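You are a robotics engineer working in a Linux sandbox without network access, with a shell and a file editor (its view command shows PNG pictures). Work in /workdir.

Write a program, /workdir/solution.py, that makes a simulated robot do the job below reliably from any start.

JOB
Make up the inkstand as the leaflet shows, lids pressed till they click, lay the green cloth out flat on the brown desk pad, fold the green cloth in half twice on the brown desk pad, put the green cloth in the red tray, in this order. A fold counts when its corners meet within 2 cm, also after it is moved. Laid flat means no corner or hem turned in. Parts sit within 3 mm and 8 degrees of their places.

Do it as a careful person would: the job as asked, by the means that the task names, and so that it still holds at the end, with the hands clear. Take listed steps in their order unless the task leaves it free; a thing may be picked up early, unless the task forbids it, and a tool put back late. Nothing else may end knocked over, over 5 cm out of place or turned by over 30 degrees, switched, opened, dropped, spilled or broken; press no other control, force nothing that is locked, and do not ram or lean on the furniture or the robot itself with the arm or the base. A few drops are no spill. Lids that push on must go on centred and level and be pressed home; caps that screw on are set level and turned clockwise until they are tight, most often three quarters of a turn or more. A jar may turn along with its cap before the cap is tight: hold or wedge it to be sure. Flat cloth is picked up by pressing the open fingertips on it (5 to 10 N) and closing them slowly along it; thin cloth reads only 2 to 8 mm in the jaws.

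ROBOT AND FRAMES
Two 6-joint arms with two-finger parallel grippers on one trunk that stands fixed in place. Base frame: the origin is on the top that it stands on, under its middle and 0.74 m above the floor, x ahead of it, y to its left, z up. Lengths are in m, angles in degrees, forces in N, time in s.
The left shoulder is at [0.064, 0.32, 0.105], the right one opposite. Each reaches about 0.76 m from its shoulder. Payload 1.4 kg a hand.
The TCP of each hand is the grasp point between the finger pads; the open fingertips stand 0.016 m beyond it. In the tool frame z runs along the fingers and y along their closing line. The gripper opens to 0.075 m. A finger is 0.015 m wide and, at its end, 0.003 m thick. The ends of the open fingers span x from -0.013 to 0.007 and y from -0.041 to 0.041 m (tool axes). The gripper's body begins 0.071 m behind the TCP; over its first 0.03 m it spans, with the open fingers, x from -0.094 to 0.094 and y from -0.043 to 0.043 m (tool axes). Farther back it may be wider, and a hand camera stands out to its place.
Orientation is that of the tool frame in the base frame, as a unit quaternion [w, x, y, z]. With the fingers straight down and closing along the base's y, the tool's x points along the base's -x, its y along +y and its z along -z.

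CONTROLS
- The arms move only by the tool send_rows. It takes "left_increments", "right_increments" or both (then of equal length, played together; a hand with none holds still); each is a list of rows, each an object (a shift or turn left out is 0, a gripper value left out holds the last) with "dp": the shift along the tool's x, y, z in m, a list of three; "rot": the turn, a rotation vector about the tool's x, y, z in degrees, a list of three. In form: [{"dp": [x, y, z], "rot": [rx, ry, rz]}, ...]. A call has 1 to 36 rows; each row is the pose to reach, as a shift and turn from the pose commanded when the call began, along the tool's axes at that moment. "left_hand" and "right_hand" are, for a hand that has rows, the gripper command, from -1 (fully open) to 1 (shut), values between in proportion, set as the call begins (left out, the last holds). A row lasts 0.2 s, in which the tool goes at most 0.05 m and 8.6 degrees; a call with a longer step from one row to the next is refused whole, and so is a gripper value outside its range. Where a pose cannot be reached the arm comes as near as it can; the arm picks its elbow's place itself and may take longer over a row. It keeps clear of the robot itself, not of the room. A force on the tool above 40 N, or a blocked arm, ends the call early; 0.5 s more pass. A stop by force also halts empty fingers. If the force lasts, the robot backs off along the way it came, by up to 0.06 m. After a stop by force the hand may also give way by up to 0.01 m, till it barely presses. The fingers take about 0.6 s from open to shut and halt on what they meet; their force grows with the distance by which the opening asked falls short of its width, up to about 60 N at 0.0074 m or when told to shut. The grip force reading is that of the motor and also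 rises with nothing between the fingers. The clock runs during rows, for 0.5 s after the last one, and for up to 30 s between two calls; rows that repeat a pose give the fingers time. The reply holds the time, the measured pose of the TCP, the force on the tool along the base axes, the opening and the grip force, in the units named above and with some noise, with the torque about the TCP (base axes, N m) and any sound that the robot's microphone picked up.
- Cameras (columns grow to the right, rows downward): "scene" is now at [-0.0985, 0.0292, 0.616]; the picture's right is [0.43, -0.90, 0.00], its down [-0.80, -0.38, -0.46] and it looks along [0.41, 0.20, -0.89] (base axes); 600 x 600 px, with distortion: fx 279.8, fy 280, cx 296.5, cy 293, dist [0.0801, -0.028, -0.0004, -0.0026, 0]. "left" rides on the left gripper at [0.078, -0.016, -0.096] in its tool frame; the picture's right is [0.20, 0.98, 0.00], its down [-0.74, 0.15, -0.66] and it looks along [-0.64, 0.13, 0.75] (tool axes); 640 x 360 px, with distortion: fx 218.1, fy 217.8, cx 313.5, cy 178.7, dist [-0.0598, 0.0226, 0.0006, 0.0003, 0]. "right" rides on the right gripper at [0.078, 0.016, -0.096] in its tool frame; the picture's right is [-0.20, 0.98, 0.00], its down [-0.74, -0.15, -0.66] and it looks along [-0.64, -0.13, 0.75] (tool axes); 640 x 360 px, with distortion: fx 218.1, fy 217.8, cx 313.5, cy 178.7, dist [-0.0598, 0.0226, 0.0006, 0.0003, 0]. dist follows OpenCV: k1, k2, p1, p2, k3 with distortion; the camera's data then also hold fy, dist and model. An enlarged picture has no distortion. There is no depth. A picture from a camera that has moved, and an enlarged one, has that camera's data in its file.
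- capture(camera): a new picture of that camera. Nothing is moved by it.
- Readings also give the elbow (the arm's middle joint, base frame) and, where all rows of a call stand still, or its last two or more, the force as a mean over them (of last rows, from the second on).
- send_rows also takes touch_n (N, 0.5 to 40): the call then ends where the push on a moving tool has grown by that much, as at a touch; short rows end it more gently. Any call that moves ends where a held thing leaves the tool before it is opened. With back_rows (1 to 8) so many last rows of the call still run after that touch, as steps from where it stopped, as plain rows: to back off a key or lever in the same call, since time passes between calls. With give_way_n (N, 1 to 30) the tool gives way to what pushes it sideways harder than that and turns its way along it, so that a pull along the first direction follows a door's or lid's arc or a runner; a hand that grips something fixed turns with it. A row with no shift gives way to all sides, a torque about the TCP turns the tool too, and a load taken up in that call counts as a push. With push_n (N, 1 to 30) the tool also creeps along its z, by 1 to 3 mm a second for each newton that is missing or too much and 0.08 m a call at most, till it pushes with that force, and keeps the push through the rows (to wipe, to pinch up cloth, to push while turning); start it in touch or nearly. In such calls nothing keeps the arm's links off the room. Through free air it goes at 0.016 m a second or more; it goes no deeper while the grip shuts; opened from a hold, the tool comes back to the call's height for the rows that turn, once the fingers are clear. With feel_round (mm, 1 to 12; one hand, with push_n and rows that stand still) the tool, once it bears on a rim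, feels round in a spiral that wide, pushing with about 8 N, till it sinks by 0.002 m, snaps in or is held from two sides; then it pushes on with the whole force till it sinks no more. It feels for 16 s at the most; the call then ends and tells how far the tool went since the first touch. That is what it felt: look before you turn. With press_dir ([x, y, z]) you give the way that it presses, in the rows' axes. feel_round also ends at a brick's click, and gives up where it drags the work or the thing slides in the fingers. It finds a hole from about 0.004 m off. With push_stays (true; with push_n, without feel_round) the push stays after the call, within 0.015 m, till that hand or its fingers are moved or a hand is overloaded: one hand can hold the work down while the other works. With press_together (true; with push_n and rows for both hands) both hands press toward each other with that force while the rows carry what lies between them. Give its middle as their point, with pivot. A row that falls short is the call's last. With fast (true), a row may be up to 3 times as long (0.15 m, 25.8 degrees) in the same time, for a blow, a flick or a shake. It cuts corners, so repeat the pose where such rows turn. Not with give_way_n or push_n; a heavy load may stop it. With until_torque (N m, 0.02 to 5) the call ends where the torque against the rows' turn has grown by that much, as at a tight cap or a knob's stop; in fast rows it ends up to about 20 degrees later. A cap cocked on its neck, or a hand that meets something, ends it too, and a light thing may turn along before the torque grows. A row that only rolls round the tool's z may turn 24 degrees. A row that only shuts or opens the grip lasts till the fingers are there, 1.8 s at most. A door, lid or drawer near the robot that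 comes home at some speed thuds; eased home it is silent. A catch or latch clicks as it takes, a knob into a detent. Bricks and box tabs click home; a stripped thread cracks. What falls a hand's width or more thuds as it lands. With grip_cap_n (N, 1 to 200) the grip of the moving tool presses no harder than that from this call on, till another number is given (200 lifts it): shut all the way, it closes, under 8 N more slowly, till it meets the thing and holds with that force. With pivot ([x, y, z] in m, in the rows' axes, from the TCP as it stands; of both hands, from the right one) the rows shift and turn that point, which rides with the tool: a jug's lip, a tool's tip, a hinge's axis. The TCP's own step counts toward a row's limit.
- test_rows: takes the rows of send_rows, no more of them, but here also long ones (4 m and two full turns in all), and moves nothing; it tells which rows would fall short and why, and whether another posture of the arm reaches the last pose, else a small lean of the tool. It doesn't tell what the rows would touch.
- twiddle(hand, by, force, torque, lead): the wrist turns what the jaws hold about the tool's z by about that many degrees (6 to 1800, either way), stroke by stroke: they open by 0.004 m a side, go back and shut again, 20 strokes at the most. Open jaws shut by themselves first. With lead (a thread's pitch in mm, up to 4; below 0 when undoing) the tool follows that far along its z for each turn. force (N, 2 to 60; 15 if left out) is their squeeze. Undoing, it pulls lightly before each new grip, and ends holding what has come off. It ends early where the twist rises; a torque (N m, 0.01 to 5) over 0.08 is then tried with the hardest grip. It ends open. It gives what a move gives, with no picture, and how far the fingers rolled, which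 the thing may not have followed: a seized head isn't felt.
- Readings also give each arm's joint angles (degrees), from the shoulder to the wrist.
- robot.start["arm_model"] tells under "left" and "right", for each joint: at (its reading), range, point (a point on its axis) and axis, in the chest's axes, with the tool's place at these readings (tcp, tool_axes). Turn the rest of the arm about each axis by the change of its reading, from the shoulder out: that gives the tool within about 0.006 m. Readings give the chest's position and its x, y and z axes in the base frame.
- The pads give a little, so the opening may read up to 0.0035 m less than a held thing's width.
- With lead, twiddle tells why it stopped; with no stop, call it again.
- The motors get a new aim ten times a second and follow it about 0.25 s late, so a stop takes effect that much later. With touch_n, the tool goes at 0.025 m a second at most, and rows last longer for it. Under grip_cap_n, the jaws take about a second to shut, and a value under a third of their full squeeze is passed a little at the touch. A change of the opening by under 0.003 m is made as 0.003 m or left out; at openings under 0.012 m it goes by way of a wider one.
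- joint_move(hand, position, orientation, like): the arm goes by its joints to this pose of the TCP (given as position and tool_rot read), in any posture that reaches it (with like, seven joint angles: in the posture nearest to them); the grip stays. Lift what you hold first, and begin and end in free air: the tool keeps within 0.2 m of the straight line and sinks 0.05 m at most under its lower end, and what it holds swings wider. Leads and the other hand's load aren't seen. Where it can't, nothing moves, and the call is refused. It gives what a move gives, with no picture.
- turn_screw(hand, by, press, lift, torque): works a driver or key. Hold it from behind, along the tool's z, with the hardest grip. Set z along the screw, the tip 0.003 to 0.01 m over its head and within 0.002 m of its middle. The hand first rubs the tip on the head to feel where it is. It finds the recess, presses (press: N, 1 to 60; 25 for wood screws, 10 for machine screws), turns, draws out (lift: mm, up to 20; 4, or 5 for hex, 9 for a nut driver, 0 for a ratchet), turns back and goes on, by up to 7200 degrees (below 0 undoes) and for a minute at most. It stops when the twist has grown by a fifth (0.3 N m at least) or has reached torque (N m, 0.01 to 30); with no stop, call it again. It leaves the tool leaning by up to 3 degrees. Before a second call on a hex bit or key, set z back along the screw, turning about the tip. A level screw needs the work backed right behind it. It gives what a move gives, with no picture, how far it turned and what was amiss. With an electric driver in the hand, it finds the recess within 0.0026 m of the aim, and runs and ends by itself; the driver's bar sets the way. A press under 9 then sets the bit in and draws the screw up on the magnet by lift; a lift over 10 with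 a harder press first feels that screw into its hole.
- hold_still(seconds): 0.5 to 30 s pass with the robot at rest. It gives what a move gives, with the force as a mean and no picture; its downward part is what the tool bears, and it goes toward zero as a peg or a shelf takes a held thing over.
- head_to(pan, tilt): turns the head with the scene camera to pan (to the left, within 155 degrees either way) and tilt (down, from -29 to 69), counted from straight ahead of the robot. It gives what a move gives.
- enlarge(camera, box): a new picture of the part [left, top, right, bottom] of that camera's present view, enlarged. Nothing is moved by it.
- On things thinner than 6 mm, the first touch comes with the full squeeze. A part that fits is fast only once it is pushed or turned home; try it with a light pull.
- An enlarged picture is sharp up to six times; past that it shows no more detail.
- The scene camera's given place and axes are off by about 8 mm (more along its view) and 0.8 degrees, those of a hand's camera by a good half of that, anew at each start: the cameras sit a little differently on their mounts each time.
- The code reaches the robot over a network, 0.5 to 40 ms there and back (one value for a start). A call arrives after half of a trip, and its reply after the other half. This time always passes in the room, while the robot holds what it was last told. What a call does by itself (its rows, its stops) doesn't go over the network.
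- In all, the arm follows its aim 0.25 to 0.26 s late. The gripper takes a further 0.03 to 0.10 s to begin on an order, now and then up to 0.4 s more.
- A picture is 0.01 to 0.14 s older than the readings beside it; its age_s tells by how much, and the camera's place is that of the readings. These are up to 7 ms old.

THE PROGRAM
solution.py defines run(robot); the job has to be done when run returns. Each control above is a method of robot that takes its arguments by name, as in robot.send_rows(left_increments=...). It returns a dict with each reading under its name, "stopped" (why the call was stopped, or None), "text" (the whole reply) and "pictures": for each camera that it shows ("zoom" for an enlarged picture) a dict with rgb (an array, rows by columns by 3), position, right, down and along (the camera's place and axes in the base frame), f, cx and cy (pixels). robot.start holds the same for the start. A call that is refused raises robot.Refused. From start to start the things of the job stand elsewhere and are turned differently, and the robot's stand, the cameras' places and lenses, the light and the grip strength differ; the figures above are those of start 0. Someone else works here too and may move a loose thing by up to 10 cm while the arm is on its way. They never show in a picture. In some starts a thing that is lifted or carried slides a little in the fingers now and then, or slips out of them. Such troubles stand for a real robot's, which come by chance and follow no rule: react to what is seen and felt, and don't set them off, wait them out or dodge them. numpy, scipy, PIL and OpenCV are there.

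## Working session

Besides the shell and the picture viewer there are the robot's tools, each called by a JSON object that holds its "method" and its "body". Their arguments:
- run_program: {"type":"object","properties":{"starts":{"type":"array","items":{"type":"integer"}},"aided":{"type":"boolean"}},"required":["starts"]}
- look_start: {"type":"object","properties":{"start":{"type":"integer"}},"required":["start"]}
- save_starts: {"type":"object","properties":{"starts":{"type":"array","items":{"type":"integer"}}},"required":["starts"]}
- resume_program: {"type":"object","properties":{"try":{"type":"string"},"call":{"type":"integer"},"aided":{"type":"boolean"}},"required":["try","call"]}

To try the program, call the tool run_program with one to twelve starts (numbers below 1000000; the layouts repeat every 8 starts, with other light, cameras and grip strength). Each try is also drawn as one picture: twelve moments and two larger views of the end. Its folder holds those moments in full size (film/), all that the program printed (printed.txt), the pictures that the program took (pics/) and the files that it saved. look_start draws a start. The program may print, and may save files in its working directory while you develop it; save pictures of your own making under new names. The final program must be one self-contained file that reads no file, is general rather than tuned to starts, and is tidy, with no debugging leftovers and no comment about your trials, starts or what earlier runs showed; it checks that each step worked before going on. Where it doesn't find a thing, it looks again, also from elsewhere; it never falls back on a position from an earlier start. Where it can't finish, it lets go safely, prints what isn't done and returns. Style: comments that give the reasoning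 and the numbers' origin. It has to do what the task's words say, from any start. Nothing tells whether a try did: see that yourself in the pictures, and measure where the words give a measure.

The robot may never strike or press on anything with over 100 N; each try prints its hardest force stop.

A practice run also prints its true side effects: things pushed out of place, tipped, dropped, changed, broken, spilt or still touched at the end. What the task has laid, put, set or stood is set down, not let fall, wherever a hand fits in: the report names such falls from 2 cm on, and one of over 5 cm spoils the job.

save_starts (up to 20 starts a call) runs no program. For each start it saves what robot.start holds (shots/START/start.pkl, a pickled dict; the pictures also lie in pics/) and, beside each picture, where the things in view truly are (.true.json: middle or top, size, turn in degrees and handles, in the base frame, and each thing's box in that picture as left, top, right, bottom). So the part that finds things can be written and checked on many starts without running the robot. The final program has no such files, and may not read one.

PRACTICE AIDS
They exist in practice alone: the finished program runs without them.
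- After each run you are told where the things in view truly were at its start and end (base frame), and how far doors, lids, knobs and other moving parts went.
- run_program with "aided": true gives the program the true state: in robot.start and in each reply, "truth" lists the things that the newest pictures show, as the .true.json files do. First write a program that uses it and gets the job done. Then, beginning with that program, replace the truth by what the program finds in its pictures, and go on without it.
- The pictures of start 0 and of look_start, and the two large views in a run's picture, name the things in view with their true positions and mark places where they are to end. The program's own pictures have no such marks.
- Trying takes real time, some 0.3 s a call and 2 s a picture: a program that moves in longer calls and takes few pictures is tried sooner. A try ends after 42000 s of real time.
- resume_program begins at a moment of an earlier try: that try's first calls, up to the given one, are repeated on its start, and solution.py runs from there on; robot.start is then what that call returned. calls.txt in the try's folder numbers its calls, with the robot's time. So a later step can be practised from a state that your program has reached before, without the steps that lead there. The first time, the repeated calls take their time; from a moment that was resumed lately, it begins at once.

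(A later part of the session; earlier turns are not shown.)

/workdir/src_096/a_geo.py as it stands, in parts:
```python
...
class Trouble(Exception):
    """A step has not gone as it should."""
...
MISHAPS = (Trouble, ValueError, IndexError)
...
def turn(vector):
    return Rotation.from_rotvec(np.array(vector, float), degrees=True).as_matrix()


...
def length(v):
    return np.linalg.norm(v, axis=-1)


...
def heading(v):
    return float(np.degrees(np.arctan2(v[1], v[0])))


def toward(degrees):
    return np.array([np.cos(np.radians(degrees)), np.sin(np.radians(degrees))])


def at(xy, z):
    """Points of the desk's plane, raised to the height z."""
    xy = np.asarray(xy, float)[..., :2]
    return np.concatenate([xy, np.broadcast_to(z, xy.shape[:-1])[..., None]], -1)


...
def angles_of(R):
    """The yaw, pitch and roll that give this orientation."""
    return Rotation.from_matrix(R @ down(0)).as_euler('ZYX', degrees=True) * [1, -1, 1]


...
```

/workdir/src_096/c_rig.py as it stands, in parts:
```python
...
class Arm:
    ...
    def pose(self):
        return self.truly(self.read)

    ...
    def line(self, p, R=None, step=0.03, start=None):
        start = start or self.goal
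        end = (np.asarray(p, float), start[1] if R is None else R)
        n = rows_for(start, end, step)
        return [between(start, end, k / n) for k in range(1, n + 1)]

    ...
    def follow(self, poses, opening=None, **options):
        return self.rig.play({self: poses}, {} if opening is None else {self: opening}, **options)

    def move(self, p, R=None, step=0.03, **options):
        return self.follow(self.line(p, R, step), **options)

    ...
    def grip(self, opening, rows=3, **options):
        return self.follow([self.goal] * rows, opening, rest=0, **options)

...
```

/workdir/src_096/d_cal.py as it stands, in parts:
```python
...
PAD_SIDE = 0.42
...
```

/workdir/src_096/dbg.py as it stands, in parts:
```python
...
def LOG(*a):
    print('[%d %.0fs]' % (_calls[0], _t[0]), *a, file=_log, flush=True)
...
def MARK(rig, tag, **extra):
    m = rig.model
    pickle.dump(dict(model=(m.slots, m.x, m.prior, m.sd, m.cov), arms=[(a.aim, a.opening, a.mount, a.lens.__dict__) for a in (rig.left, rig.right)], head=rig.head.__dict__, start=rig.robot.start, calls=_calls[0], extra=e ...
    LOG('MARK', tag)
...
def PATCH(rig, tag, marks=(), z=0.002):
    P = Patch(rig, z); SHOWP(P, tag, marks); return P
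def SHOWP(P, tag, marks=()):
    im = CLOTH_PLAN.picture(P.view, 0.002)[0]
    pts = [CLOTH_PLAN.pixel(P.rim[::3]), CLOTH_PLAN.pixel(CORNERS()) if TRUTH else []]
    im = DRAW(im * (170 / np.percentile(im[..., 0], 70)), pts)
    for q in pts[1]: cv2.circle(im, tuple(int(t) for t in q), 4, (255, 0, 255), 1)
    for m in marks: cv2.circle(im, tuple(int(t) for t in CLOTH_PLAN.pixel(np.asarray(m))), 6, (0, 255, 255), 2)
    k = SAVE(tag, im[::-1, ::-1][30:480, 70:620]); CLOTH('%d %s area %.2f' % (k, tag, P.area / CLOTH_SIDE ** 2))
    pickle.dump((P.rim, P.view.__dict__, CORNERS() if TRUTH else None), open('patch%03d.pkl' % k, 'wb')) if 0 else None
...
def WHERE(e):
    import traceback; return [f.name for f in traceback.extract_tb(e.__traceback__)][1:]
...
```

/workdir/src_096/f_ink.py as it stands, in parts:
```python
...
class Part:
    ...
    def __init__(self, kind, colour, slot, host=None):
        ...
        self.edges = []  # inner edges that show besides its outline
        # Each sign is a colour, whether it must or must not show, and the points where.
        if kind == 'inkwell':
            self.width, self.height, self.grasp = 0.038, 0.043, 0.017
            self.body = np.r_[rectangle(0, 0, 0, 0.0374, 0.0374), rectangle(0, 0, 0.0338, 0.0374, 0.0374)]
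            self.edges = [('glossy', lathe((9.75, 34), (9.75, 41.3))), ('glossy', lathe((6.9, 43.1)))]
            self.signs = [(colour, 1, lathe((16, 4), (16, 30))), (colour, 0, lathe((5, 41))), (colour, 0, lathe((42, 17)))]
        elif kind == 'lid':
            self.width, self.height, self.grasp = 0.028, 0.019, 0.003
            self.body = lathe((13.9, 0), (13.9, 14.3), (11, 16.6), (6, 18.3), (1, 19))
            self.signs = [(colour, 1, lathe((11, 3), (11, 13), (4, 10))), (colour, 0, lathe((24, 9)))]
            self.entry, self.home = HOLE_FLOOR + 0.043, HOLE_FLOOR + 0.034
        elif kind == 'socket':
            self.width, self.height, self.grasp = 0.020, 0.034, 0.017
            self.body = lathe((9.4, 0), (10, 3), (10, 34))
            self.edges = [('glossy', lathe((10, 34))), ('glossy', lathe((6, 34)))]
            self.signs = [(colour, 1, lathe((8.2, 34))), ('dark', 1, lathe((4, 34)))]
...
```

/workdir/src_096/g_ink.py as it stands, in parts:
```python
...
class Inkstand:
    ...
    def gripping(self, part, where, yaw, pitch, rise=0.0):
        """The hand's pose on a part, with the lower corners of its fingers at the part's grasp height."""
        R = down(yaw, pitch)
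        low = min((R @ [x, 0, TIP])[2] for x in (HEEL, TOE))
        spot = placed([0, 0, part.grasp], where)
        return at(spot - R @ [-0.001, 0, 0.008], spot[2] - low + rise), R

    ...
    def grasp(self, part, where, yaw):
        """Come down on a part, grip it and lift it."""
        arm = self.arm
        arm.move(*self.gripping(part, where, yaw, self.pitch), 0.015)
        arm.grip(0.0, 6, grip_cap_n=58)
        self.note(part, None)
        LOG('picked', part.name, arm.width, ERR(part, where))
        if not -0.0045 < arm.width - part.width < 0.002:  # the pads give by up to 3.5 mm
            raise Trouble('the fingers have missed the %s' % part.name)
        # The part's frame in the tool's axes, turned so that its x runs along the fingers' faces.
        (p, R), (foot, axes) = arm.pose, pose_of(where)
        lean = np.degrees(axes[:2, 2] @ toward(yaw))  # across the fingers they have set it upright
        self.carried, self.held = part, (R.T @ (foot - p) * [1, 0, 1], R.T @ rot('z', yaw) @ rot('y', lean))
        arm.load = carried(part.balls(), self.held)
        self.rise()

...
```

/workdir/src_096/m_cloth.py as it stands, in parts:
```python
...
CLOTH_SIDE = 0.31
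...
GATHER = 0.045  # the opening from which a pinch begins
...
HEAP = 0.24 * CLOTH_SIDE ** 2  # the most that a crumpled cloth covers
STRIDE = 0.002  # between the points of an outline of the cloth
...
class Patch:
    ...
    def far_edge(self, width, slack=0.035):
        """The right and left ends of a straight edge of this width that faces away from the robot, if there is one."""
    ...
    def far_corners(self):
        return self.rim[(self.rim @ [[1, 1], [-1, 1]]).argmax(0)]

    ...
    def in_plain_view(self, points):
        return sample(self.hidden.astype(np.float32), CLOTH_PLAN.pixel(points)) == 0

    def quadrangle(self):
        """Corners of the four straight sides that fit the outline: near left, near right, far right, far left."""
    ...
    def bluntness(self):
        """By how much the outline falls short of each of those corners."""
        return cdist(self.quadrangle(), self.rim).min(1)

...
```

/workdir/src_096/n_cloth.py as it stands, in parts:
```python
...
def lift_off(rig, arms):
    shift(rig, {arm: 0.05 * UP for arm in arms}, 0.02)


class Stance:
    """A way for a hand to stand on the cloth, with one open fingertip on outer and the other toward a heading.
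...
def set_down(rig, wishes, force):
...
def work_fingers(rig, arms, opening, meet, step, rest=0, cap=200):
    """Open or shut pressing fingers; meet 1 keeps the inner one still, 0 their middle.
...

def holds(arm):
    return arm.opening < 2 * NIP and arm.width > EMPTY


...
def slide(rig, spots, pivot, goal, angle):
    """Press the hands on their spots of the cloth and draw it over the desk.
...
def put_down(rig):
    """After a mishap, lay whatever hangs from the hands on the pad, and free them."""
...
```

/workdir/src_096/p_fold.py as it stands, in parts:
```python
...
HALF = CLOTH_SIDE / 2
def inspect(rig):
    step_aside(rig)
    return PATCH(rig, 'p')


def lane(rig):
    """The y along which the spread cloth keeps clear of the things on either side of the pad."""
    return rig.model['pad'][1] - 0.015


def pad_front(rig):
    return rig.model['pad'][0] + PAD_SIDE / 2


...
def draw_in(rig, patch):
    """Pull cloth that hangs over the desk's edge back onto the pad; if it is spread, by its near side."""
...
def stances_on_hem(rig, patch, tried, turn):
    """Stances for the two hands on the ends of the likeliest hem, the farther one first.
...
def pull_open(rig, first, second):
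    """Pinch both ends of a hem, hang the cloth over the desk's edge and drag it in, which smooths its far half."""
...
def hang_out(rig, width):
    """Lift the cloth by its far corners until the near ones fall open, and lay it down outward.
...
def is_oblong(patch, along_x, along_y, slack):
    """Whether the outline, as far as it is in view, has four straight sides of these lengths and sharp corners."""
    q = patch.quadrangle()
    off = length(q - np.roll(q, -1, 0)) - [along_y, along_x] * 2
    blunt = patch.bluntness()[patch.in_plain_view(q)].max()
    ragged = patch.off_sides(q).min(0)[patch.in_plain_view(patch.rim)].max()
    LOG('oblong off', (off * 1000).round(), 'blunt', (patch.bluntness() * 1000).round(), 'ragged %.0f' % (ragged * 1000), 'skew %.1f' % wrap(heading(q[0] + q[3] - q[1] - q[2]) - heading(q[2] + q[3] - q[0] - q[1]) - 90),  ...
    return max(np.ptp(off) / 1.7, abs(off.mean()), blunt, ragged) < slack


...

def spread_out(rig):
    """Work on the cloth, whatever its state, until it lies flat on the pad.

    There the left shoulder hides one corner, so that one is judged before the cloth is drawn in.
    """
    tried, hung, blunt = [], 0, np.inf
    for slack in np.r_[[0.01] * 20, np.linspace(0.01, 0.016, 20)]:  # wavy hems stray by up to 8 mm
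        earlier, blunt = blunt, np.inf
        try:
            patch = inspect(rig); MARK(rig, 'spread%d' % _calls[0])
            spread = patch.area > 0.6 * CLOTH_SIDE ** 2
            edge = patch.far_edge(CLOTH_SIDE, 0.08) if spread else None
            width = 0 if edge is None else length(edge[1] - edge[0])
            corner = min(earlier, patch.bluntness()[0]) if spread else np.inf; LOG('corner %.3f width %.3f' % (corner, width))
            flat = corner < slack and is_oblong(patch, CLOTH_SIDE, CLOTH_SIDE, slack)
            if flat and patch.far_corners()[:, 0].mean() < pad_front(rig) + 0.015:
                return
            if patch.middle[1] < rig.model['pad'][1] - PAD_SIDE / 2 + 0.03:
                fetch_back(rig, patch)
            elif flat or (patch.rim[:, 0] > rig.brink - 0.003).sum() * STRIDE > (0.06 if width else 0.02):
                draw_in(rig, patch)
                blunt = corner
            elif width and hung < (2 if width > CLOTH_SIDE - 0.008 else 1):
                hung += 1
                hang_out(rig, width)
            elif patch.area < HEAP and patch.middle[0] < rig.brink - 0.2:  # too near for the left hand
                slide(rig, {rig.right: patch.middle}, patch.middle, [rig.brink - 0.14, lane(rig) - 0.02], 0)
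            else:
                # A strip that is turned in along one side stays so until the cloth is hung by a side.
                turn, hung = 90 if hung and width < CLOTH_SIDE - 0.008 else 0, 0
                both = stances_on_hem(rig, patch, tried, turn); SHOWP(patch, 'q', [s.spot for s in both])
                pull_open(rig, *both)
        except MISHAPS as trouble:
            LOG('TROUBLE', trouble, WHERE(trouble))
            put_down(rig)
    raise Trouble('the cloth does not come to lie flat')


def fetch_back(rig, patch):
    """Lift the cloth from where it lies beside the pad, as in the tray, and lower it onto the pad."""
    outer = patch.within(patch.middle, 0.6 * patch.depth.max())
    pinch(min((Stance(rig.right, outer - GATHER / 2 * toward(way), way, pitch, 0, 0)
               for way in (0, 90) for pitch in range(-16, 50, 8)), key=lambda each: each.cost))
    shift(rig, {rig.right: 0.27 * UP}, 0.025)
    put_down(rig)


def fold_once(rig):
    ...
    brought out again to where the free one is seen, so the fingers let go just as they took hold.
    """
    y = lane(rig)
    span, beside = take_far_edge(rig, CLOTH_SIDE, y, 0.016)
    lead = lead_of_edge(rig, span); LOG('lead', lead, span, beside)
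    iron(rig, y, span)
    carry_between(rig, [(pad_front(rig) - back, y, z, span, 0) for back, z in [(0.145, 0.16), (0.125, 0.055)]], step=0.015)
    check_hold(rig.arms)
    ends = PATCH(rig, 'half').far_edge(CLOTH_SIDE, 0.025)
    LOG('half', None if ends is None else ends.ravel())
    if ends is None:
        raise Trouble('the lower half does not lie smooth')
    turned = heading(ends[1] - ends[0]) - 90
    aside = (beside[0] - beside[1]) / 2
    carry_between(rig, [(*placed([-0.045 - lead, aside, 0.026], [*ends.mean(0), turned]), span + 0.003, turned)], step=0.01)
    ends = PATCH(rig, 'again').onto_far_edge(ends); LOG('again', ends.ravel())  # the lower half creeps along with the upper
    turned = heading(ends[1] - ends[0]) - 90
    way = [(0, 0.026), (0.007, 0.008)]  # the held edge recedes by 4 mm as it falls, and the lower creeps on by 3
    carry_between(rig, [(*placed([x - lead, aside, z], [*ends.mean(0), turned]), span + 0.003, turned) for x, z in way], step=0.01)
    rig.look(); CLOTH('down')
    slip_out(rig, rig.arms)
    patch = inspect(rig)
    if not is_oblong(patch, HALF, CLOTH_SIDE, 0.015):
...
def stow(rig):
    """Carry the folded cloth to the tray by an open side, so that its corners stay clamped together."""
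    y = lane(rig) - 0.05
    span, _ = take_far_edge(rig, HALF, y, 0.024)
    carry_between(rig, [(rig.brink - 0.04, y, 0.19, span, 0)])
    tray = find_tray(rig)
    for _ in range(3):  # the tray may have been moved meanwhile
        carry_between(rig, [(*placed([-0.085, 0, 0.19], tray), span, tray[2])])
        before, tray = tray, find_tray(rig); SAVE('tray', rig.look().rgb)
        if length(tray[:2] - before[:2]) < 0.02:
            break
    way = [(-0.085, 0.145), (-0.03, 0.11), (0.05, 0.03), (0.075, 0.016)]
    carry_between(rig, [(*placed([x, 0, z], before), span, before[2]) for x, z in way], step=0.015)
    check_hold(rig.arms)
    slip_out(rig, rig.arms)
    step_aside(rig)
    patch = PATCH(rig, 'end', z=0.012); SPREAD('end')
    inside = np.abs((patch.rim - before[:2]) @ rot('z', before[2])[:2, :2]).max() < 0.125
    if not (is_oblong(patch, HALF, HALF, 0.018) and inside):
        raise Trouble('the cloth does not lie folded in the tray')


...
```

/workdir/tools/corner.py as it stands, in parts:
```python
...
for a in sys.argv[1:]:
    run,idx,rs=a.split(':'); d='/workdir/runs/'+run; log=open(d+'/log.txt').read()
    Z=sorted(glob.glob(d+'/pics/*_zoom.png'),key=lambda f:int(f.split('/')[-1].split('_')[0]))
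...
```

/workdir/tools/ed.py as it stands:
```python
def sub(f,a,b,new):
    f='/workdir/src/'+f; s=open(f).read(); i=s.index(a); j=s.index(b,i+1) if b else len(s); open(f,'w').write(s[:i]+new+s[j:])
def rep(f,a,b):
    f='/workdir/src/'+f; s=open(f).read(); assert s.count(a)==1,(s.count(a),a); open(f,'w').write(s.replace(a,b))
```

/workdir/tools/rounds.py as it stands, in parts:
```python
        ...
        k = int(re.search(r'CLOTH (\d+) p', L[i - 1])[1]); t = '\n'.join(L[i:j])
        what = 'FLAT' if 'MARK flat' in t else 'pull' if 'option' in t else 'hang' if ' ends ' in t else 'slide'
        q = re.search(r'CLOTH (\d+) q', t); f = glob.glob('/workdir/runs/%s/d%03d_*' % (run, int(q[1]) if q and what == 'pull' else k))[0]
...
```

```bash
cd /workdir && python3 - <<'EOF'
exec(open('tools/ed.py').read())
rep('p_fold.py',"""    ends = PATCH(rig, 'half').far_edge(CLOTH_SIDE, 0.025)
""","""    ends = PATCH(rig, 'half').far_edge(CLOTH_SIDE - 0.015)
""")
rep('p_fold.py',"""    turned = heading(ends[1] - ends[0]) - 90
    aside =""","""    turned = heading(ends[1] - ends[0]) - 90
    ends[0] = ends[1] - max(length(ends[1] - ends[0]), CLOTH_SIDE - 0.004) * toward(turned + 90)  # a finger may hide this end
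    aside =""")
rep('p_fold.py',"""    off = length(q - np.roll(q, -1, 0)) - [along_y, along_x] * 2
    blunt = patch.bluntness()[patch.in_plain_view(q)].max()
""","""    seen = patch.in_plain_view(q)
    off = (length(q - np.roll(q, -1, 0)) - [along_y, along_x] * 2) * np.where(seen & np.roll(seen, -1), 1, 0.6)
    blunt = patch.bluntness()[seen].max()
""")
rep('p_fold.py',"is_oblong(patch, HALF, HALF, 0.018) and inside","is_oblong(patch, HALF, HALF, 0.025) and inside")
rep('p_fold.py',"way = [(-0.085, 0.145), (-0.03, 0.11), (0.05, 0.03), (0.075, 0.016)]","way = [(-0.085, 0.155), (-0.025, 0.12), (0.055, 0.035), (0.08, 0.016)]")
rep('g_ink.py',"""        arm.move(*self.gripping(part, where, yaw, self.pitch), 0.015)
        arm.grip(0.0, 6""","""        above = arm.line(*self.gripping(part, where, yaw, self.pitch, 0.03), 0.015)
        arm.follow(above + arm.line(*self.gripping(part, where, yaw, self.pitch), 0.005, above[-1]))
        arm.grip(0.0, 6""")
rep('f_ink.py',"0.028, 0.019, 0.003","0.028, 0.019, 0.0035")
rep('n_cloth.py',"""def holds(arm):""",'''def stroke_corner(rig, corner, inward, bluntness):
    """Open a corner that a crease keeps turned over: one finger holds the cloth, the other sweeps out over it.

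    The hand leans by 3 degrees, so that the sweeping finger lifts off; else it drags the cloth along.
    """
    outer = corner + (bluntness + 0.018 - GATHER) * toward(inward)
    stance = min((Stance(arm, outer, inward, pitch, 1, 0) for arm in rig.arms for pitch in range(-32, 50, 8)),
                 key=lambda each: each.cost)
    arm, R = stance.arm, turn(at(3 * toward(inward + 90), 0)) @ stance.shut.pose[1]
    arm.yaw, *arm.tilt = *angles_of(R), 0
    arm.inner, arm.opening = stance.inner, 0.004; LOG('stroke', arm.side, corner, bluntness, stance.cost)
    set_down(rig, {arm: (at(stance.ridge, 0.04), R)}, 5)
    work_fingers(rig, [arm], bluntness + 0.03, 1, 0.01)
    lift_off(rig, [arm])


def holds(arm):''')
sub('p_fold.py','def spread_out(rig):','def fetch_back','''def spread_out(rig):
    """Work on the cloth, whatever its state, until it lies flat on the pad.

    There the left shoulder hides one corner, so that one is judged before the cloth is drawn in.
    """
    tried, hung, blunt, unstroked = [], 0, np.inf, []
    for slack in np.r_[[0.01] * 16, np.linspace(0.01, 0.018, 34)]:  # wavy hems stray by up to 8 mm
        earlier, blunt = blunt, np.inf
        try:
            patch = inspect(rig); MARK(rig, 'spread%d' % _calls[0])
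            width, corner, ears = 0, np.inf, []
            if patch.area > 0.6 * CLOTH_SIDE ** 2:
                edge, q, short = patch.far_edge(CLOTH_SIDE, 0.08), patch.quadrangle(), patch.bluntness()
                width, corner = 0 if edge is None else length(edge[1] - edge[0]), min(earlier, short[0])
                ears = [k for k in unstroked if slack < short[k] < 0.03 and patch.in_plain_view(q)[k]
                        and q[k, 0] < rig.brink - 0.01 and length(q[k] - q[k ^ 1]) > CLOTH_SIDE - 0.02]
            flat = corner < slack and is_oblong(patch, CLOTH_SIDE, CLOTH_SIDE, slack); LOG('corner %.3f width %.3f' % (corner, width))
            if flat and patch.far_corners()[:, 0].mean() < pad_front(rig) + 0.015:
                return
            if patch.middle[1] < rig.model['pad'][1] - PAD_SIDE / 2 + 0.03:
                fetch_back(rig, patch)
            elif ears:
                unstroked.remove(ears[0])
                stroke_corner(rig, q[ears[0]], heading(patch.middle - q[ears[0]]), short[ears[0]])
                blunt = corner
            elif flat or (patch.rim[:, 0] > rig.brink - 0.003).sum() * STRIDE > (0.06 if width else 0.02):
                draw_in(rig, patch)
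                blunt = corner
            elif width and hung < (2 if width > CLOTH_SIDE - 0.008 else 1):
                hung, unstroked = hung + 1, [0, 1, 2, 3]
                hang_out(rig, width)
            elif patch.area < HEAP and patch.middle[0] < rig.brink - 0.2:  # too near for the left hand
                slide(rig, {rig.right: patch.middle}, patch.middle, [rig.brink - 0.14, lane(rig) - 0.02], 0)
            else:
                # A strip that is turned in along one side stays so until the cloth is hung by a side.
                turned, hung, unstroked = 90 if hung and width < CLOTH_SIDE - 0.008 else 0, 0, [2, 3]
                both = stances_on_hem(rig, patch, tried, turned); SHOWP(patch, 'q', [s.spot for s in both])
                pull_open(rig, *both)
        except MISHAPS as trouble:
            LOG('TROUBLE', trouble, WHERE(trouble))
            put_down(rig)
    raise Trouble('the cloth does not come to lie flat')


''')
EOF
sed -i "s/'pull' if 'option' in t else/'stroke' if '] stroke' in t else 'pull' if 'option' in t else/" tools/rounds.py; tools/b.sh exp_loop.txt; cat src/a_geo.py | sed -n 1,140p
```

```text
import contextlib
import copy
import functools
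import itertools
import re

import cv2
import numpy as np
from scipy import ndimage, stats
from scipy.spatial.distance import cdist
from scipy.spatial.transform import Rotation


class Trouble(Exception):
    """A step has not gone as it should."""


# A picture that lacks what is looked for leaves an empty selection, on which numpy raises the other two.
MISHAPS = (Trouble, ValueError, IndexError)


# ---------------------------------------------------------------- geometry

UP = np.array([0.0, 0.0, 1.0])


def rot(axis, degrees):
    c, s = np.cos(np.radians(degrees)), np.sin(np.radians(degrees))
    if axis == 'x':
        return np.array([[1, 0, 0], [0, c, -s], [0, s, c]])
    if axis == 'y':
        return np.array([[c, 0, s], [0, 1, 0], [-s, 0, c]])
    return np.array([[c, -s, 0], [s, c, 0], [0, 0, 1]])


def turn(vector):
    return Rotation.from_rotvec(np.array(vector, float), degrees=True).as_matrix()


def turn_of(R):
    return Rotation.from_matrix(R).as_rotvec(degrees=True)


def wrap(angle, period=360.0):
    return (angle + period / 2) % period - period / 2


def length(v):
    return np.linalg.norm(v, axis=-1)


def unit(v):
    return v / np.maximum(length(v), 1e-12)[..., None]


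def heading(v):
    return float(np.degrees(np.arctan2(v[1], v[0])))


def toward(degrees):
    return np.array([np.cos(np.radians(degrees)), np.sin(np.radians(degrees))])


def at(xy, z):
    """Points of the desk's plane, raised to the height z."""
    xy = np.asarray(xy, float)[..., :2]
    return np.concatenate([xy, np.broadcast_to(z, xy.shape[:-1])[..., None]], -1)


def down(yaw, pitch=0.0, roll=0.0, spin=0.0):
    """Fingers down, the hand's camera facing the heading yaw.

    pitch swings the tips that way and roll to the left of it; spin then turns the hand about its own axis.
    """
    return rot('z', yaw) @ rot('y', -pitch) @ rot('x', roll) @ rot('z', spin) @ np.diag([-1.0, 1.0, -1.0])


def angles_of(R):
    """The yaw, pitch and roll that give this orientation."""
    return Rotation.from_matrix(R @ down(0)).as_euler('ZYX', degrees=True) * [1, -1, 1]


def pose_of(where):
    """The pose (p, R) of a place, which is (x, y, yaw) and may go on with z and tilts about x and y."""
    x, y, yaw, z, *tilts = np.r_[where, 0, 0, 0][:6]
    return np.array([x, y, z]), turn([*tilts, 0]) @ rot('z', yaw)


def placed(points, where):
    """Points given in a thing's own axes, for the thing standing at this place."""
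    p, R = pose_of(where)
    return np.asarray(points, float) @ R.T + p


# -------------------------------------------------------------- kinematics

# Link sizes and ranges as robot.start['arm_model'] gives them; its third joint does not move.
FOOT = {'left': np.array([0.06, 0.30, 0.105]), 'right': np.array([0.06, -0.30, 0.105])}
SHOULDER_OUT, UPPER_ARM, FOREARM, WRIST = 0.02, 0.264, np.array([0.245, 0.0, 0.06]), 0.074
TCP_FROM_WRIST = np.array([0.044, 0.0, 0.1663])
RANGES = np.array([[-148, 173], [-88, 118], [2, 175], [-88, 88], [2, 178], [-118, 118]], float)
ELBOW_STRAIGHT = np.degrees(np.arctan2(FOREARM[2], FOREARM[0]))
MIRROR = {'left': -1.0, 'right': 1.0}


def link_poses(side, q):
    """Poses (p, R) of the foot, upper arm, forearm, wrist and TCP at the joint angles q."""
    m, poses = MIRROR[side], [(FOOT[side], np.eye(3))]
    R = rot('z', m * q[0])
    p = FOOT[side] + R[:, 0] * SHOULDER_OUT
    for angle, link in ((q[1], [0, 0, UPPER_ARM]), (q[2] - 90, FOREARM), (q[3], [WRIST, 0, 0])):
        R = R @ rot('y', angle)
        poses.append((p, R))
        p = p + R @ link
    R = R @ rot('z', m * (90 - q[4])) @ rot('x', m * q[5]) @ rot('y', 90)
    return poses + [(p + R @ TCP_FROM_WRIST, R)]


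def forward(side, q):
    return link_poses(side, q)[-1]


def inverse(side, p, R):
    """Joint angles (elbow up) for a pose of the TCP; too far out, the arm is just stretched."""
    m = MIRROR[side]
    wrist = p - R @ TCP_FROM_WRIST - FOOT[side]
    azimuth = heading(wrist)
    R = rot('z', -azimuth) @ R
    swing = np.degrees(np.arcsin(np.clip(R[1, 2], -1, 1)))
    pitch = wrap(heading([R[0, 2], -R[2, 2]]) - 90) + 90
    out = length(wrist[:2]) - SHOULDER_OUT - WRIST * np.cos(np.radians(pitch))
    up = wrist[2] + WRIST * np.sin(np.radians(pitch))
    span, fore = np.hypot(out, up), length(FOREARM)
    bend = np.arccos(np.clip((span ** 2 - UPPER_ARM ** 2 - fore ** 2) / (2 * UPPER_ARM * fore), -1, 1))
    lift = np.arccos(np.clip((span ** 2 + UPPER_ARM ** 2 - fore ** 2) / (2 * UPPER_ARM * span), -1, 1))
    shoulder, elbow = np.degrees(np.arctan2(out, up) - lift), np.degrees(bend) + ELBOW_STRAIGHT
    roll = heading(((rot('y', pitch) @ rot('z', swing)).T @ R[:, 1])[1:])
    return np.array([m * azimuth, shoulder, elbow, pitch - shoulder - elbow + 90, 90 - m * swing, m * roll])
```

```bash
cd /workdir && cat src/b_see.py | sed -n 1,230p; cat tools/lib.py
```

```text
# ---------------------------------------------------------------- pictures

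class View:
    """A picture with its camera; the columns of R are the picture's right, down and along."""

    def __init__(self, picture):
        self.rgb = np.asarray(picture['rgb'], np.float32)
        self.size = np.array(self.rgb.shape[1::-1])
        u, _, v = np.linalg.svd(np.array([picture['right'], picture['down'], picture['along']], float).T)
        self.p, self.R = np.array(picture['position'], float), u @ v
        self.f = np.array([picture['f'], picture.get('fy', picture['f'])], float)
        self.c = np.array([picture['cx'], picture['cy']], float) - 0.5  # count from pixel centres
        self.dist = np.array(picture.get('dist', np.zeros(5)), float)
        self.lens = np.zeros(3)  # errors of the given lens data: scale, and centre in radians

    def moved(self, p, R, lens=None):
        view = copy.copy(self)
        view.p, view.R, view.lens = p, R, self.lens if lens is None else lens
        return view

    def pixels(self, D):
        """Pixels of points that are given in the camera's own axes."""
        xy = D[..., :2] / np.maximum(D[..., 2:], 0.005) * (1 + self.lens[0]) + self.lens[1:]
        if self.dist.any():
            k1, k2, p1, p2, _ = self.dist
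            x, y = xy[..., 0], xy[..., 1]
            r2 = np.minimum(x * x + y * y, 3.5)  # the polynomial holds only within the picture
            s = 1 + k1 * r2 + k2 * r2 * r2
            xy = np.stack([x * s + 2 * p1 * x * y + p2 * (r2 + 2 * x * x),
                           y * s + p1 * (r2 + 2 * y * y) + 2 * p2 * x * y], -1)
        return xy * self.f + self.c

    def project(self, points):
        return self.pixels((np.asarray(points, float) - self.p) @ self.R)

    def rays(self, uv):
        uv = np.asarray(uv, float)
        D = at((uv - self.c) / self.f, 1.0)
        for _ in range(8 if self.dist.any() else 2):
            D[..., :2] += (uv - self.pixels(D)) / self.f
        return unit(D) @ self.R.T

    def on_level(self, uv, z):
        """Where the rays through these pixels come down to the height z."""
        d = self.rays(uv)
        return self.p + d * ((z - self.p[2]) / np.minimum(d[..., 2], -1e-3))[..., None]

    def inside(self, uv, border=3):
        return ((uv > border) & (uv < self.size - 1 - border)).all(-1)


def sample(image, uv):
    """Bilinear lookup of an image at an array of pixels."""
    flat = np.clip(np.asarray(uv, np.float32).reshape(-1, 2), -1e4, 1e4)
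    table = np.pad(flat, ((0, -len(flat) % 1024), (0, 0))).reshape(-1, 1024, 2)
    out = cv2.remap(image, table, None, cv2.INTER_LINEAR, borderMode=cv2.BORDER_REPLICATE)
    return out.reshape((-1,) + image.shape[2:])[:len(flat)].reshape(np.shape(uv)[:-1] + image.shape[2:])


def blur(image, sigma):
    return cv2.GaussianBlur(np.asarray(image, np.float32), (0, 0), sigma)


def hues(view, sigma=1.2):
    """Logarithms of red and blue over green, which shade and exposure leave nearly alone."""
    logs = np.log(blur(view.rgb, sigma) + 3)
    return np.ascontiguousarray(logs[..., [0, 2]] - logs[..., 1:2])


def commonest(values, width):
    """The middle of the densest cluster among some points."""
    values = values[::1 + len(values) // 800]
    near = cdist(values, values) < width
    return values[near[near.sum(1).argmax()]].mean(0)


def grown(mask, pixels):
    return cv2.distanceTransform((~mask).astype(np.uint8), cv2.DIST_L2, 5) <= pixels


def opened(mask, pixels):
    """A mask without its parts that are thinner than twice this many pixels."""
    return grown(~grown(~mask, pixels), pixels)


def largest(mask, weight):
    labels, count = ndimage.label(mask)
    return labels == 1 + np.argmax(np.bincount(labels.ravel(), weight.ravel())[1:]) if count else mask


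def silhouette(view, points):
    """The pixels that the convex hull of these points covers."""
    mask, uv = np.zeros(view.rgb.shape[:2], np.uint8), view.project(points).reshape(-1, 2)
    cv2.fillConvexPoly(mask, cv2.convexHull(np.round(np.clip(uv, -9999, 9999)).astype(np.int32)), 1)
    return mask > 0


AROUND = unit(np.array([way for way in itertools.product((-1.0, 0.0, 1.0), repeat=3) if any(way)]))


def behind(view, balls, margin):
    """An image that is 1 where these balls hide the view, or come within the margin of doing so."""
    hidden = np.zeros(view.rgb.shape[:2], np.float32)
    for *middle, radius in balls[(balls[:, :3] - view.p) @ view.R[:, 2] > balls[:, 3] + margin]:
        hidden[silhouette(view, middle + (radius + margin) * AROUND)] = 1
    return hidden


class Plan:
    """A grid over the desk; the first index runs along x, the second along y."""

    def __init__(self, low, high, cell):
        self.low, self.cell = np.array(low, float), cell
        self.xy = np.stack(np.meshgrid(*(np.arange(a, b, cell) for a, b in zip(low, high)), indexing='ij'), -1)

    def picture(self, view, z):
        """The level z as the view shows it, seen from straight above, and which cells are in view."""
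        uv = view.project(at(self.xy, z))
        return sample(view.rgb, uv), view.inside(uv)

    def pixel(self, xy):
        return ((np.asarray(xy)[..., :2] - self.low) / self.cell)[..., ::-1]

    def place(self, pixel):
        return np.asarray(pixel, float)[..., ::-1] * self.cell + self.low


# An outline is an array (n, 2, 3) of edge elements: a point and one a hair further along the edge.
# Seen from above, the surface that the outline belongs to lies on its left.

def segment(a, b, n):
    a, b = np.asarray(a, float), np.asarray(b, float)
    points = a + (b - a) * ((np.arange(n) + 1) / (n + 1))[:, None]
    return np.stack([points, points + unit(b - a) * 1e-4], 1)


def polygon(corners, n):
    return np.concatenate([segment(a, b, n) for a, b in zip(corners, np.roll(corners, -1, 0))])


def rectangle(x, y, z, size_x, size_y):
    return at(np.array([[-1, -1], [1, -1], [1, 1], [-1, 1]]) * [size_x / 2, size_y / 2] + [x, y], z)


def arc(x, y, z, radius, n, start=0.0, sweep=360.0):
    a = np.radians(start + sweep * (np.arange(n) + 0.5) / n)[:, None] + np.sign(sweep) * np.array([0, 1e-3])
    return at(np.stack([x + radius * np.cos(a), y + radius * np.sin(a)], -1), z)


def lathe(*profile):
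    """Points on a round body whose profile is given as (radius, height) in mm."""
    return np.concatenate([arc(0, 0, z / 1000, radius / 1000, 48)[:, 0] for radius, z in profile])


def contour(body, uv, n):
    """The outline of a convex body, given as points together with their pixels in some picture."""
    hull = cv2.convexHull(uv.astype(np.float32), clockwise=True, returnPoints=False).ravel()
    hull = np.r_[hull, hull[0]]
    way = np.r_[0, np.cumsum(length(np.diff(uv[hull], axis=0)))]
    stops = way[-1] * ((np.arange(n)[:, None] + [0.5, 0.501]) / n)
    return np.stack([np.interp(stops, way, part) for part in body[hull].T], -1)


def normals(elements):
    """Unit vectors toward the left of edge elements in a picture."""
    t = unit(elements[..., 1, :] - elements[..., 0, :])
    return np.stack([t[..., 1], -t[..., 0]], -1)


def contrast(change, tint):
    """A change of colour as one number: along the tint, or its size where the tint is zero."""
    return (change * tint).sum(-1) + 0.6 * length(change) * (length(tint) == 0)


def find_edges(view, elements, tint, reach, least):
    """Search across each element for its edge: the points, their normals and which were found."""
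    n = normals(elements)
    s = np.arange(-reach - 1.5, reach + 1.51, 0.5)
    lines = elements[:, 0, None] + n[:, None] * s[:, None]
    along = n[:, None, ::-1] * [1, -1]
    # Lens blur mixes light, not grey values, so edges are located in squared values; the
    # logarithm then makes their strength independent of shadow and exposure.
    light = np.mean([sample(view.rgb, lines + k * along) for k in (-2, -1, 0, 1, 2)], 0) ** 2 + 100
    light = ndimage.gaussian_filter1d(light, 1.5, axis=1, mode='nearest')
    level = ndimage.uniform_filter1d(light, 41, axis=1, mode='nearest')
    rise = contrast((light[:, 2:] - light[:, :-2]) / (2 * level[:, 1:-1]), tint[..., None, :])
    s = s[1:-1]
    peak = np.zeros_like(rise)
    peak[:, 1:-1] = np.where((rise[:, 1:-1] >= rise[:, 2:]) & (rise[:, 1:-1] >= rise[:, :-2]), rise[:, 1:-1], 0)
    k = np.clip(np.argmax(peak * np.exp(-(s / reach) ** 2), 1), 1, len(s) - 2)
    i = np.arange(len(k))
    a, b, c = rise[i, k - 1], rise[i, k], rise[i, k + 1]
    offset = s[k] + 0.5 * np.clip(0.5 * (a - c) / np.minimum(a - 2 * b + c, -1e-9), -1, 1)
    points = elements[:, 0] + n * offset[:, None]
    return points, n, (peak[i, k] > least) & view.inside(points)


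class EdgeFit:
    """Lays an outline that depends on some unknowns onto the edges of a picture.

    outline(x) gives the edge elements in pixels; x0 and cov say what is known of x beforehand.
    hidden is an image that is 1 where something else is known to be in front.
    """

    def __init__(self, view, outline, x0, cov, tint, hidden, strong):
        self.view, self.outline, self.tint, self.hidden, self.strong = view, outline, tint, hidden, strong
        values, vectors = np.linalg.eigh(cov)
        self.x0, self.root = np.array(x0, float), vectors * np.sqrt(np.maximum(values, 1e-18))
        z = self.search()
        for reach in (6.0, 3.5, 2.5, 2.5):
            z = self.refine(z, reach)
        self.x, self.surprise = self.x0 + self.root @ z, float(length(z))
        self.found &= np.abs(self.misfit(self.x, True)) < 1.0
        self.count = int(self.found.sum())
        self.share = self.count / max(self.visible(outline(self.x)[:, 0]).sum(), 1)
        self.clarity = self.count * self.share ** 4

    def visible(self, uv):
        return self.view.inside(uv) & (sample(self.hidden, uv) < 0.5)

    def search(self):
        """Random search from coarse to fine, in units of the prior's standard deviations."""
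        rng = np.random.default_rng(0)
        z, scale = np.zeros(len(self.x0)), 1.3
        while True:
            elements, J = jacobian(lambda w: self.outline(self.x0 + self.root @ w), z, np.full(len(z), 0.01))
            near = np.flatnonzero(self.view.inside(elements[:, 0], -40))
            if len(near) < 8:
                return z
            near = near[::1 + len(near) // 160]
import glob, os, pickle, json, sys
os.makedirs('/tmp/w', exist_ok=True); os.chdir('/tmp/w')
for f in sorted(glob.glob('/workdir/src/[a-y]_*.py')) + ['/workdir/src/dbg.py']:
    exec(compile(open(f).read(), f, 'exec'))
def loadpic(path):
    d = json.load(open(path[:-4] + '.json')); d['rgb'] = np.array(Image.open(path).convert('RGB')); return d
class Fake:
    Refused = Exception
    def __init__(s, start): s.start = start
def offline(mark):
    d = pickle.load(open('/workdir/runs/' + mark, 'rb')); rig = Rig(Fake(d['start'])); m = rig.model
    m.slots, m.x, m.prior, m.sd, m.cov = d['model']; rig.head.__dict__ = d['head']
    for a, s in zip((rig.left, rig.right), d['arms']):
        a.aim, a.opening, a.mount, a.lens.__dict__ = s; a.read = a.aim
    return rig, d['extra']
def show(ims, cols, name='m'):
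    h = max(i.shape[0] for i in ims); w = max(i.shape[1] for i in ims); rows = -(-len(ims) // cols)
    W = np.zeros((h * rows, w * cols, 3), np.uint8)
    for k, i in enumerate(ims):
        i = np.clip(i, 0, 255); i = np.dstack([i] * 3) if i.ndim == 2 else i
        W[k // cols * h:k // cols * h + i.shape[0], k % cols * w:k % cols * w + i.shape[1]] = i
    Image.fromarray(W).save('/workdir/pics/%s.png' % name)
def replayed(run, mark, back=0):
    """rig + Patch from the last head zoom taken before the mark"""
    rig, _ = offline('%s/mark_%s.pkl' % (run, mark)); d = pickle.load(open('/workdir/runs/%s/mark_%s.pkl' % (run, mark), 'rb')); rig.__dict__.update(d['more'])
    return rig, d
def patch_from(rig, path, z=0.002):
    rig.look = lambda *a: rig.adopt(View(loadpic(path)))
    return Patch(rig, z)
def patch_jpg(f):
    im = np.zeros(CLOTH_PLAN.xy.shape[:2] + (3,), np.float32); im[...] = (170, 120, 80)
    im[::-1, ::-1][30:480, 70:620] = np.array(Image.open(f))
    marks = grown((im[..., 2] > im[..., 1] + 15) | (im[..., 1] > 175), 2)
    rgb = cv2.inpaint(im.astype(np.uint8), marks.astype(np.uint8), 2, cv2.INPAINT_TELEA).astype(np.float32)
    m = ndimage.binary_opening(rgb[..., 1] > 1.03 * rgb[..., 0] + 2, iterations=1); m = ndimage.binary_fill_holes(ndimage.binary_closing(largest(m, m), iterations=2))
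    P = Patch.__new__(Patch); P.trace(m, rgb[..., 1]); P.rgb = rgb; return P
class Ghost:
    """kinematic stand-in for the robot"""
    Refused = Exception
    def __init__(s, rig): s.rig, s.start, s.t, s.least = rig, rig.robot.start, 0, 9; s.pose = {a.side: a.aim for a in rig.arms}
    def reply(s):
        r = dict(text='', stopped=None)
        for k, (p, R) in s.pose.items():
            r[k + '_position'], r[k + '_tool_rot'], r[k + '_width'], r[k + '_ft_force'], r[k + '_finger_force'] = p, np.roll(Rotation.from_matrix(R).as_quat(), 1), 0.002, [0, 0, 0], 5
        return r
    def hold_still(s, **k): return s.reply()
    def send_rows(s, **kw):
        start = dict(s.pose); n = max(len(kw.get(k + '_increments', [])) for k in start); s.t += 0.5 + 0.2 * n
        for i in range(n):
            for k, (p, R) in start.items():
                if k + '_increments' in kw: r = kw[k + '_increments'][i]; s.pose[k] = (p + R @ r['dp'], R @ turn(r['rot']))
            P = [Posture(a, a.truly(s.pose[a.side])) for a in s.rig.arms]
            v = np.r_[P[0].room, P[1].room, P[0].apart(P[1])]
            if v.min() < s.least:
                import traceback; s.least = v.min(); s.where = ([x.name for x in traceback.extract_stack()][2:-2], i, n, int(v.argmin()))
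        return s.reply()
def ghostly(run):
    global SHOWP, SEE, HANDS, SAVE
    rig, d = replayed(run, 'cal'); rig.robot = Ghost(rig); rig.look = lambda *a: None
    SHOWP = SEE = SAVE = lambda *a: None; HANDS = lambda rig: np.zeros((2, 2))
    return rig
```

```bash
cd /workdir && grep -E "TROUBLE.*(held thing|left the tool|missed)" runs/0[4-9]*/log.txt | grep -vE "spread_out|fold|stow|pull_open" | sed -E "s/runs\///; s/\/log.txt//; s/stopped in row/row/; s/\(left hand\).*measured one//; s/'//g" | cut -c1-230; ls runs | grep -E "^0(4[6-9]|5[0-2]|77|78|88|95|96)" | cut -c1-3 | uniq -c | tr '\n' ' '
```

```text
042_start1:[123 224s] TROUBLE row 14 (right hand): the held thing left the tool; the commanded pose is now the measured one
048_start3:[324 613s] TROUBLE row 5  0.0 [0.3712 0.5984 0.076 ]
049_start0:[117 181s] TROUBLE row 4  0.0 [0.3724 0.5221 0.0714] [([0.375, 0.526, 0.022], 0), ([0.259, 0.522, 0.022], 0)]
049_start0:[161 250s] TROUBLE row 6  0.0 [0.316  0.5197 0.0905] [([0.285, 0.535, 0.017], 90)]
078_start24:[209 321s] TROUBLE row 10  [place, come_over, go, follow, play] 0.0 [0.1354 0.4492 0.1477] [([0.141, 0.457, 0.031], 87), ([0.105, 0.638, 0.079], 0)]
078_start28:[102 153s] TROUBLE row 2  [pick, grasp, rise, travel, play] 0.0 [0.3333 0.5521 0.0325] [([0.338, 0.55, 0.015], 0), ([0.264, 0.55, 0.015], 0)]
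080_start33:[399 679s] TROUBLE row 3 (right hand): the held thing left the tool; the commanded pose is now the measured one [stroke, lift_off, shift, carry, travel, play]
088_start39:[143 210s] TROUBLE the fingers have missed the steel socket [pick, grasp] 0.0 [0.3536 0.5005 0.0217] [([0.33, 0.579, 0.022], 0), ([0.242, 0.501, 0.022], 0)]
088_start46:[84 121s] TROUBLE the fingers have missed the blue inkwell [pick, grasp] 0.0 [0.2784 0.6237 0.0214] [([0.295, 0.597, 0.024], 90), ([0.123, 0.615, 0.034], 0)]
093_start26:[717 1196s] TROUBLE row 3 (right hand): the held thing left the tool; the commanded pose is now the measured one [carry_between, carry, travel, play]
096_start47:[145 227s] TROUBLE row 5  [place, insert, move, follow, play] 0.0 [0.1178 0.6575 0.0602] [([0.121, 0.657, 0.029], 0)]
096_start56:[120 185s] TROUBLE the fingers have missed the gold lid [pick, grasp] 0.0 [0.274  0.5719 0.0083] [([0.107, 0.586, 0.056], 0), ([0.314, 0.641, 0.015], 0)]
096_start57:[172 269s] TROUBLE the fingers have missed the copper shaker [pick, grasp] 0.0 [0.3087 0.5133 0.0267] [([0.356, 0.565, 0.028], 0)]
096_start58:[68 105s] TROUBLE row 5  [pick, grasp, rise, travel, play] 0.0 [0.3309 0.6286 0.0795] [([0.267, 0.623, 0.027], 0), ([0.337, 0.622, 0.027], 0)]
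      1 046       1 047       1 048       8 049       1 050       1 051       1 052      12 077      10 078      12 088      12 095      12 096 
```

```bash
cd /workdir && ls runs/078_start24/d*survey* runs/088_start46/d*survey* runs/049_start0/d*survey* 2>/dev/null | awk -F/ '{print $2}' | uniq -c; python3 tools/mont.py pics/m.png 3 0.8 $(ls runs/078_start24/d*survey* | head -9 | sed -n '2p;3p;7p') $(ls runs/088_start46/d*survey* | head -9 | sed -n '1p;2p;4p') $(ls runs/049_start0/d*survey* | tail -9 | sed -n '1p;2p;4p'); sed -n 140,251p src/a_geo.py | sed -n '/def chain/,$p'
```

```text
     11 049_start0
      9 078_start24
      9 088_start46
def chain(a, b, n):
    """A row of n balls (x, y, z, radius) from the ball a to the ball b."""
    return np.add(a, np.outer(np.arange(n) / max(n - 1, 1), np.subtract(b, a)))


def gap(balls, others):
    """The least distance between two sets of balls."""
    return (cdist(balls[:, :3], others[:, :3]) - balls[:, 3:] - others[:, 3]).min() if len(others) else 1.0


def carried(balls, pose):
    """Balls that are given in the tool's axes, for the tool in this pose."""
    return np.c_[balls[:, :3] @ pose[1].T + pose[0], balls[:, 3]]


@functools.lru_cache(None)
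def hand_balls(side, opening):
    """Balls that fill the gripper and its camera, laid over their pictures from the head."""
    camera_y, jaw = MIRROR[side] * 0.016, opening / 2
    balls = [chain([0.078, camera_y, -0.096, 0.020], [0.088, camera_y, -0.107, 0.015], 2),
             chain([0.055, camera_y, -0.108, 0.010], [0.0, 0.0, -0.135, 0.010], 4),
             chain([-0.044, 0, -0.115, 0.036], [-0.044, 0, -0.175, 0.042], 3)]
    for s in (-1, 1):
        balls += [chain([-0.005, s * 0.028, -0.086, 0.017], [-0.080, s * 0.028, -0.086, 0.017], 5),
                  chain([-0.083, s * 0.025, -0.057, 0.009], [-0.096, s * 0.035, -0.073, 0.010], 2),
                  chain([0.001, s * (jaw + 0.003), 0.004, 0.005], [-0.004, s * (jaw + 0.014), -0.055, 0.014], 6),
                  chain([-0.012, s * (jaw + 0.003), -0.016, 0.004], [-0.045, s * (jaw + 0.008), -0.062, 0.010], 4)]
    return np.concatenate(balls)


# Balls that fill the foot and the three links of an arm, each in its own axes. They are fitted
# to the poses at which test_rows finds that the robot would meet itself.
LINKS = [np.r_[chain([0, -0.075, -0.075, 0.043], [0, 0.075, -0.075, 0.043], 7),
               chain([0, 0, -0.085, 0.060], [0, 0, -0.025, 0.064], 3)],
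         chain([0, 0, 0, 0.046], [0, 0, 0.268, 0.044], 9),
         np.r_[chain([0, 0, 0, 0.058], [0.020, 0, 0.050, 0.062], 2),
               chain([0.060, 0, 0.060, 0.040], [0.200, 0, 0.070, 0.044], 6)],
         np.r_[chain([0, 0, 0, 0.050], [0.070, 0, 0, 0.033], 3),
               chain([0.065, -0.015, 0.070, 0.035], [0.065, 0.015, 0.070, 0.035], 2),
               chain([0.075, 0, 0.035, 0.034], [0.095, 0, 0.088, 0.018], 2)]]


def link_balls(side, p, R):
    """Balls that fill an arm: first its foot and upper arm, then its forearm and wrist."""
    balls = [carried(shape, pose) for shape, pose in zip(LINKS, link_poses(side, inverse(side, p, R)))]
    return np.concatenate(balls[:2]), np.concatenate(balls[2:])


# ----------------------------------------------------------- least squares

def jacobian(function, x, steps):
    base = function(x)
    return base, np.stack([(function(x + step) - base) / step.sum() for step in np.diag(steps)], -1)


def descend(misfit, x):
    """The nearest least-squares minimum of a function of some angles (degrees)."""
    for _ in range(25):
        r, J = jacobian(misfit, x, np.full(len(x), 0.2))
        step = -np.linalg.lstsq(J, r, rcond=None)[0]
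        step *= min(1, 15 / max(length(step), 1e-9))
        step = min((step * share for share in (1, 0.4, 0.15, 0.05, 0)), key=lambda step: length(misfit(x + step)))
        x = x + step
        if length(step) < 0.1:
            break
    return x


class Estimate:
    """Named groups of unknowns with priors, fitted to all observations by robust Gauss-Newton."""

    def __init__(self):
        self.slots, self.terms = {}, []
        self.x, self.prior, self.sd, self.cov = np.zeros(0), np.zeros(0), np.zeros(0), np.zeros((0, 0))

    def add(self, name, value, sd):
        old, sd = len(self.x), np.asarray(sd, float)
        value = np.broadcast_to(value, sd.shape)
        self.slots[name] = np.arange(old, old + len(sd))
        self.x, self.prior, self.sd = np.r_[self.x, value], np.r_[self.prior, value], np.r_[self.sd, sd]
        cov = np.diag(self.sd ** 2)
        cov[:old, :old] = self.cov
        self.cov = cov

    def __getitem__(self, name):
        return self.x[self.slots[name]]

    def index(self, names):
        return np.concatenate([self.slots[name] for name in names])

    def belief(self, names):
        i = self.index(names)
        return self.x[i], self.cov[np.ix_(i, i)]

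    def observe(self, names, residual):
        """Take in one more observation; residual gives its misfit in standard deviations."""
        self.terms.append((self.index(names), residual))
        for _ in range(12):
            H, g = np.diag(self.sd ** -2), (self.x - self.prior) * self.sd ** -2
            for i, term in self.terms:
                r, J = jacobian(term, self.x[i], self.sd[i] * 1e-3)
                weight = 1 / (1 + (r / max(1.5, 2 * np.median(np.abs(r)))) ** 2)
                H[np.ix_(i, i)] += J.T @ (J * weight[:, None])
                g[i] += J.T @ (r * weight)
            self.cov = np.linalg.inv(H)
            step = self.cov @ g
            self.x = self.x - step
            if np.abs(step / self.sd).max() < 0.01:
                break
```

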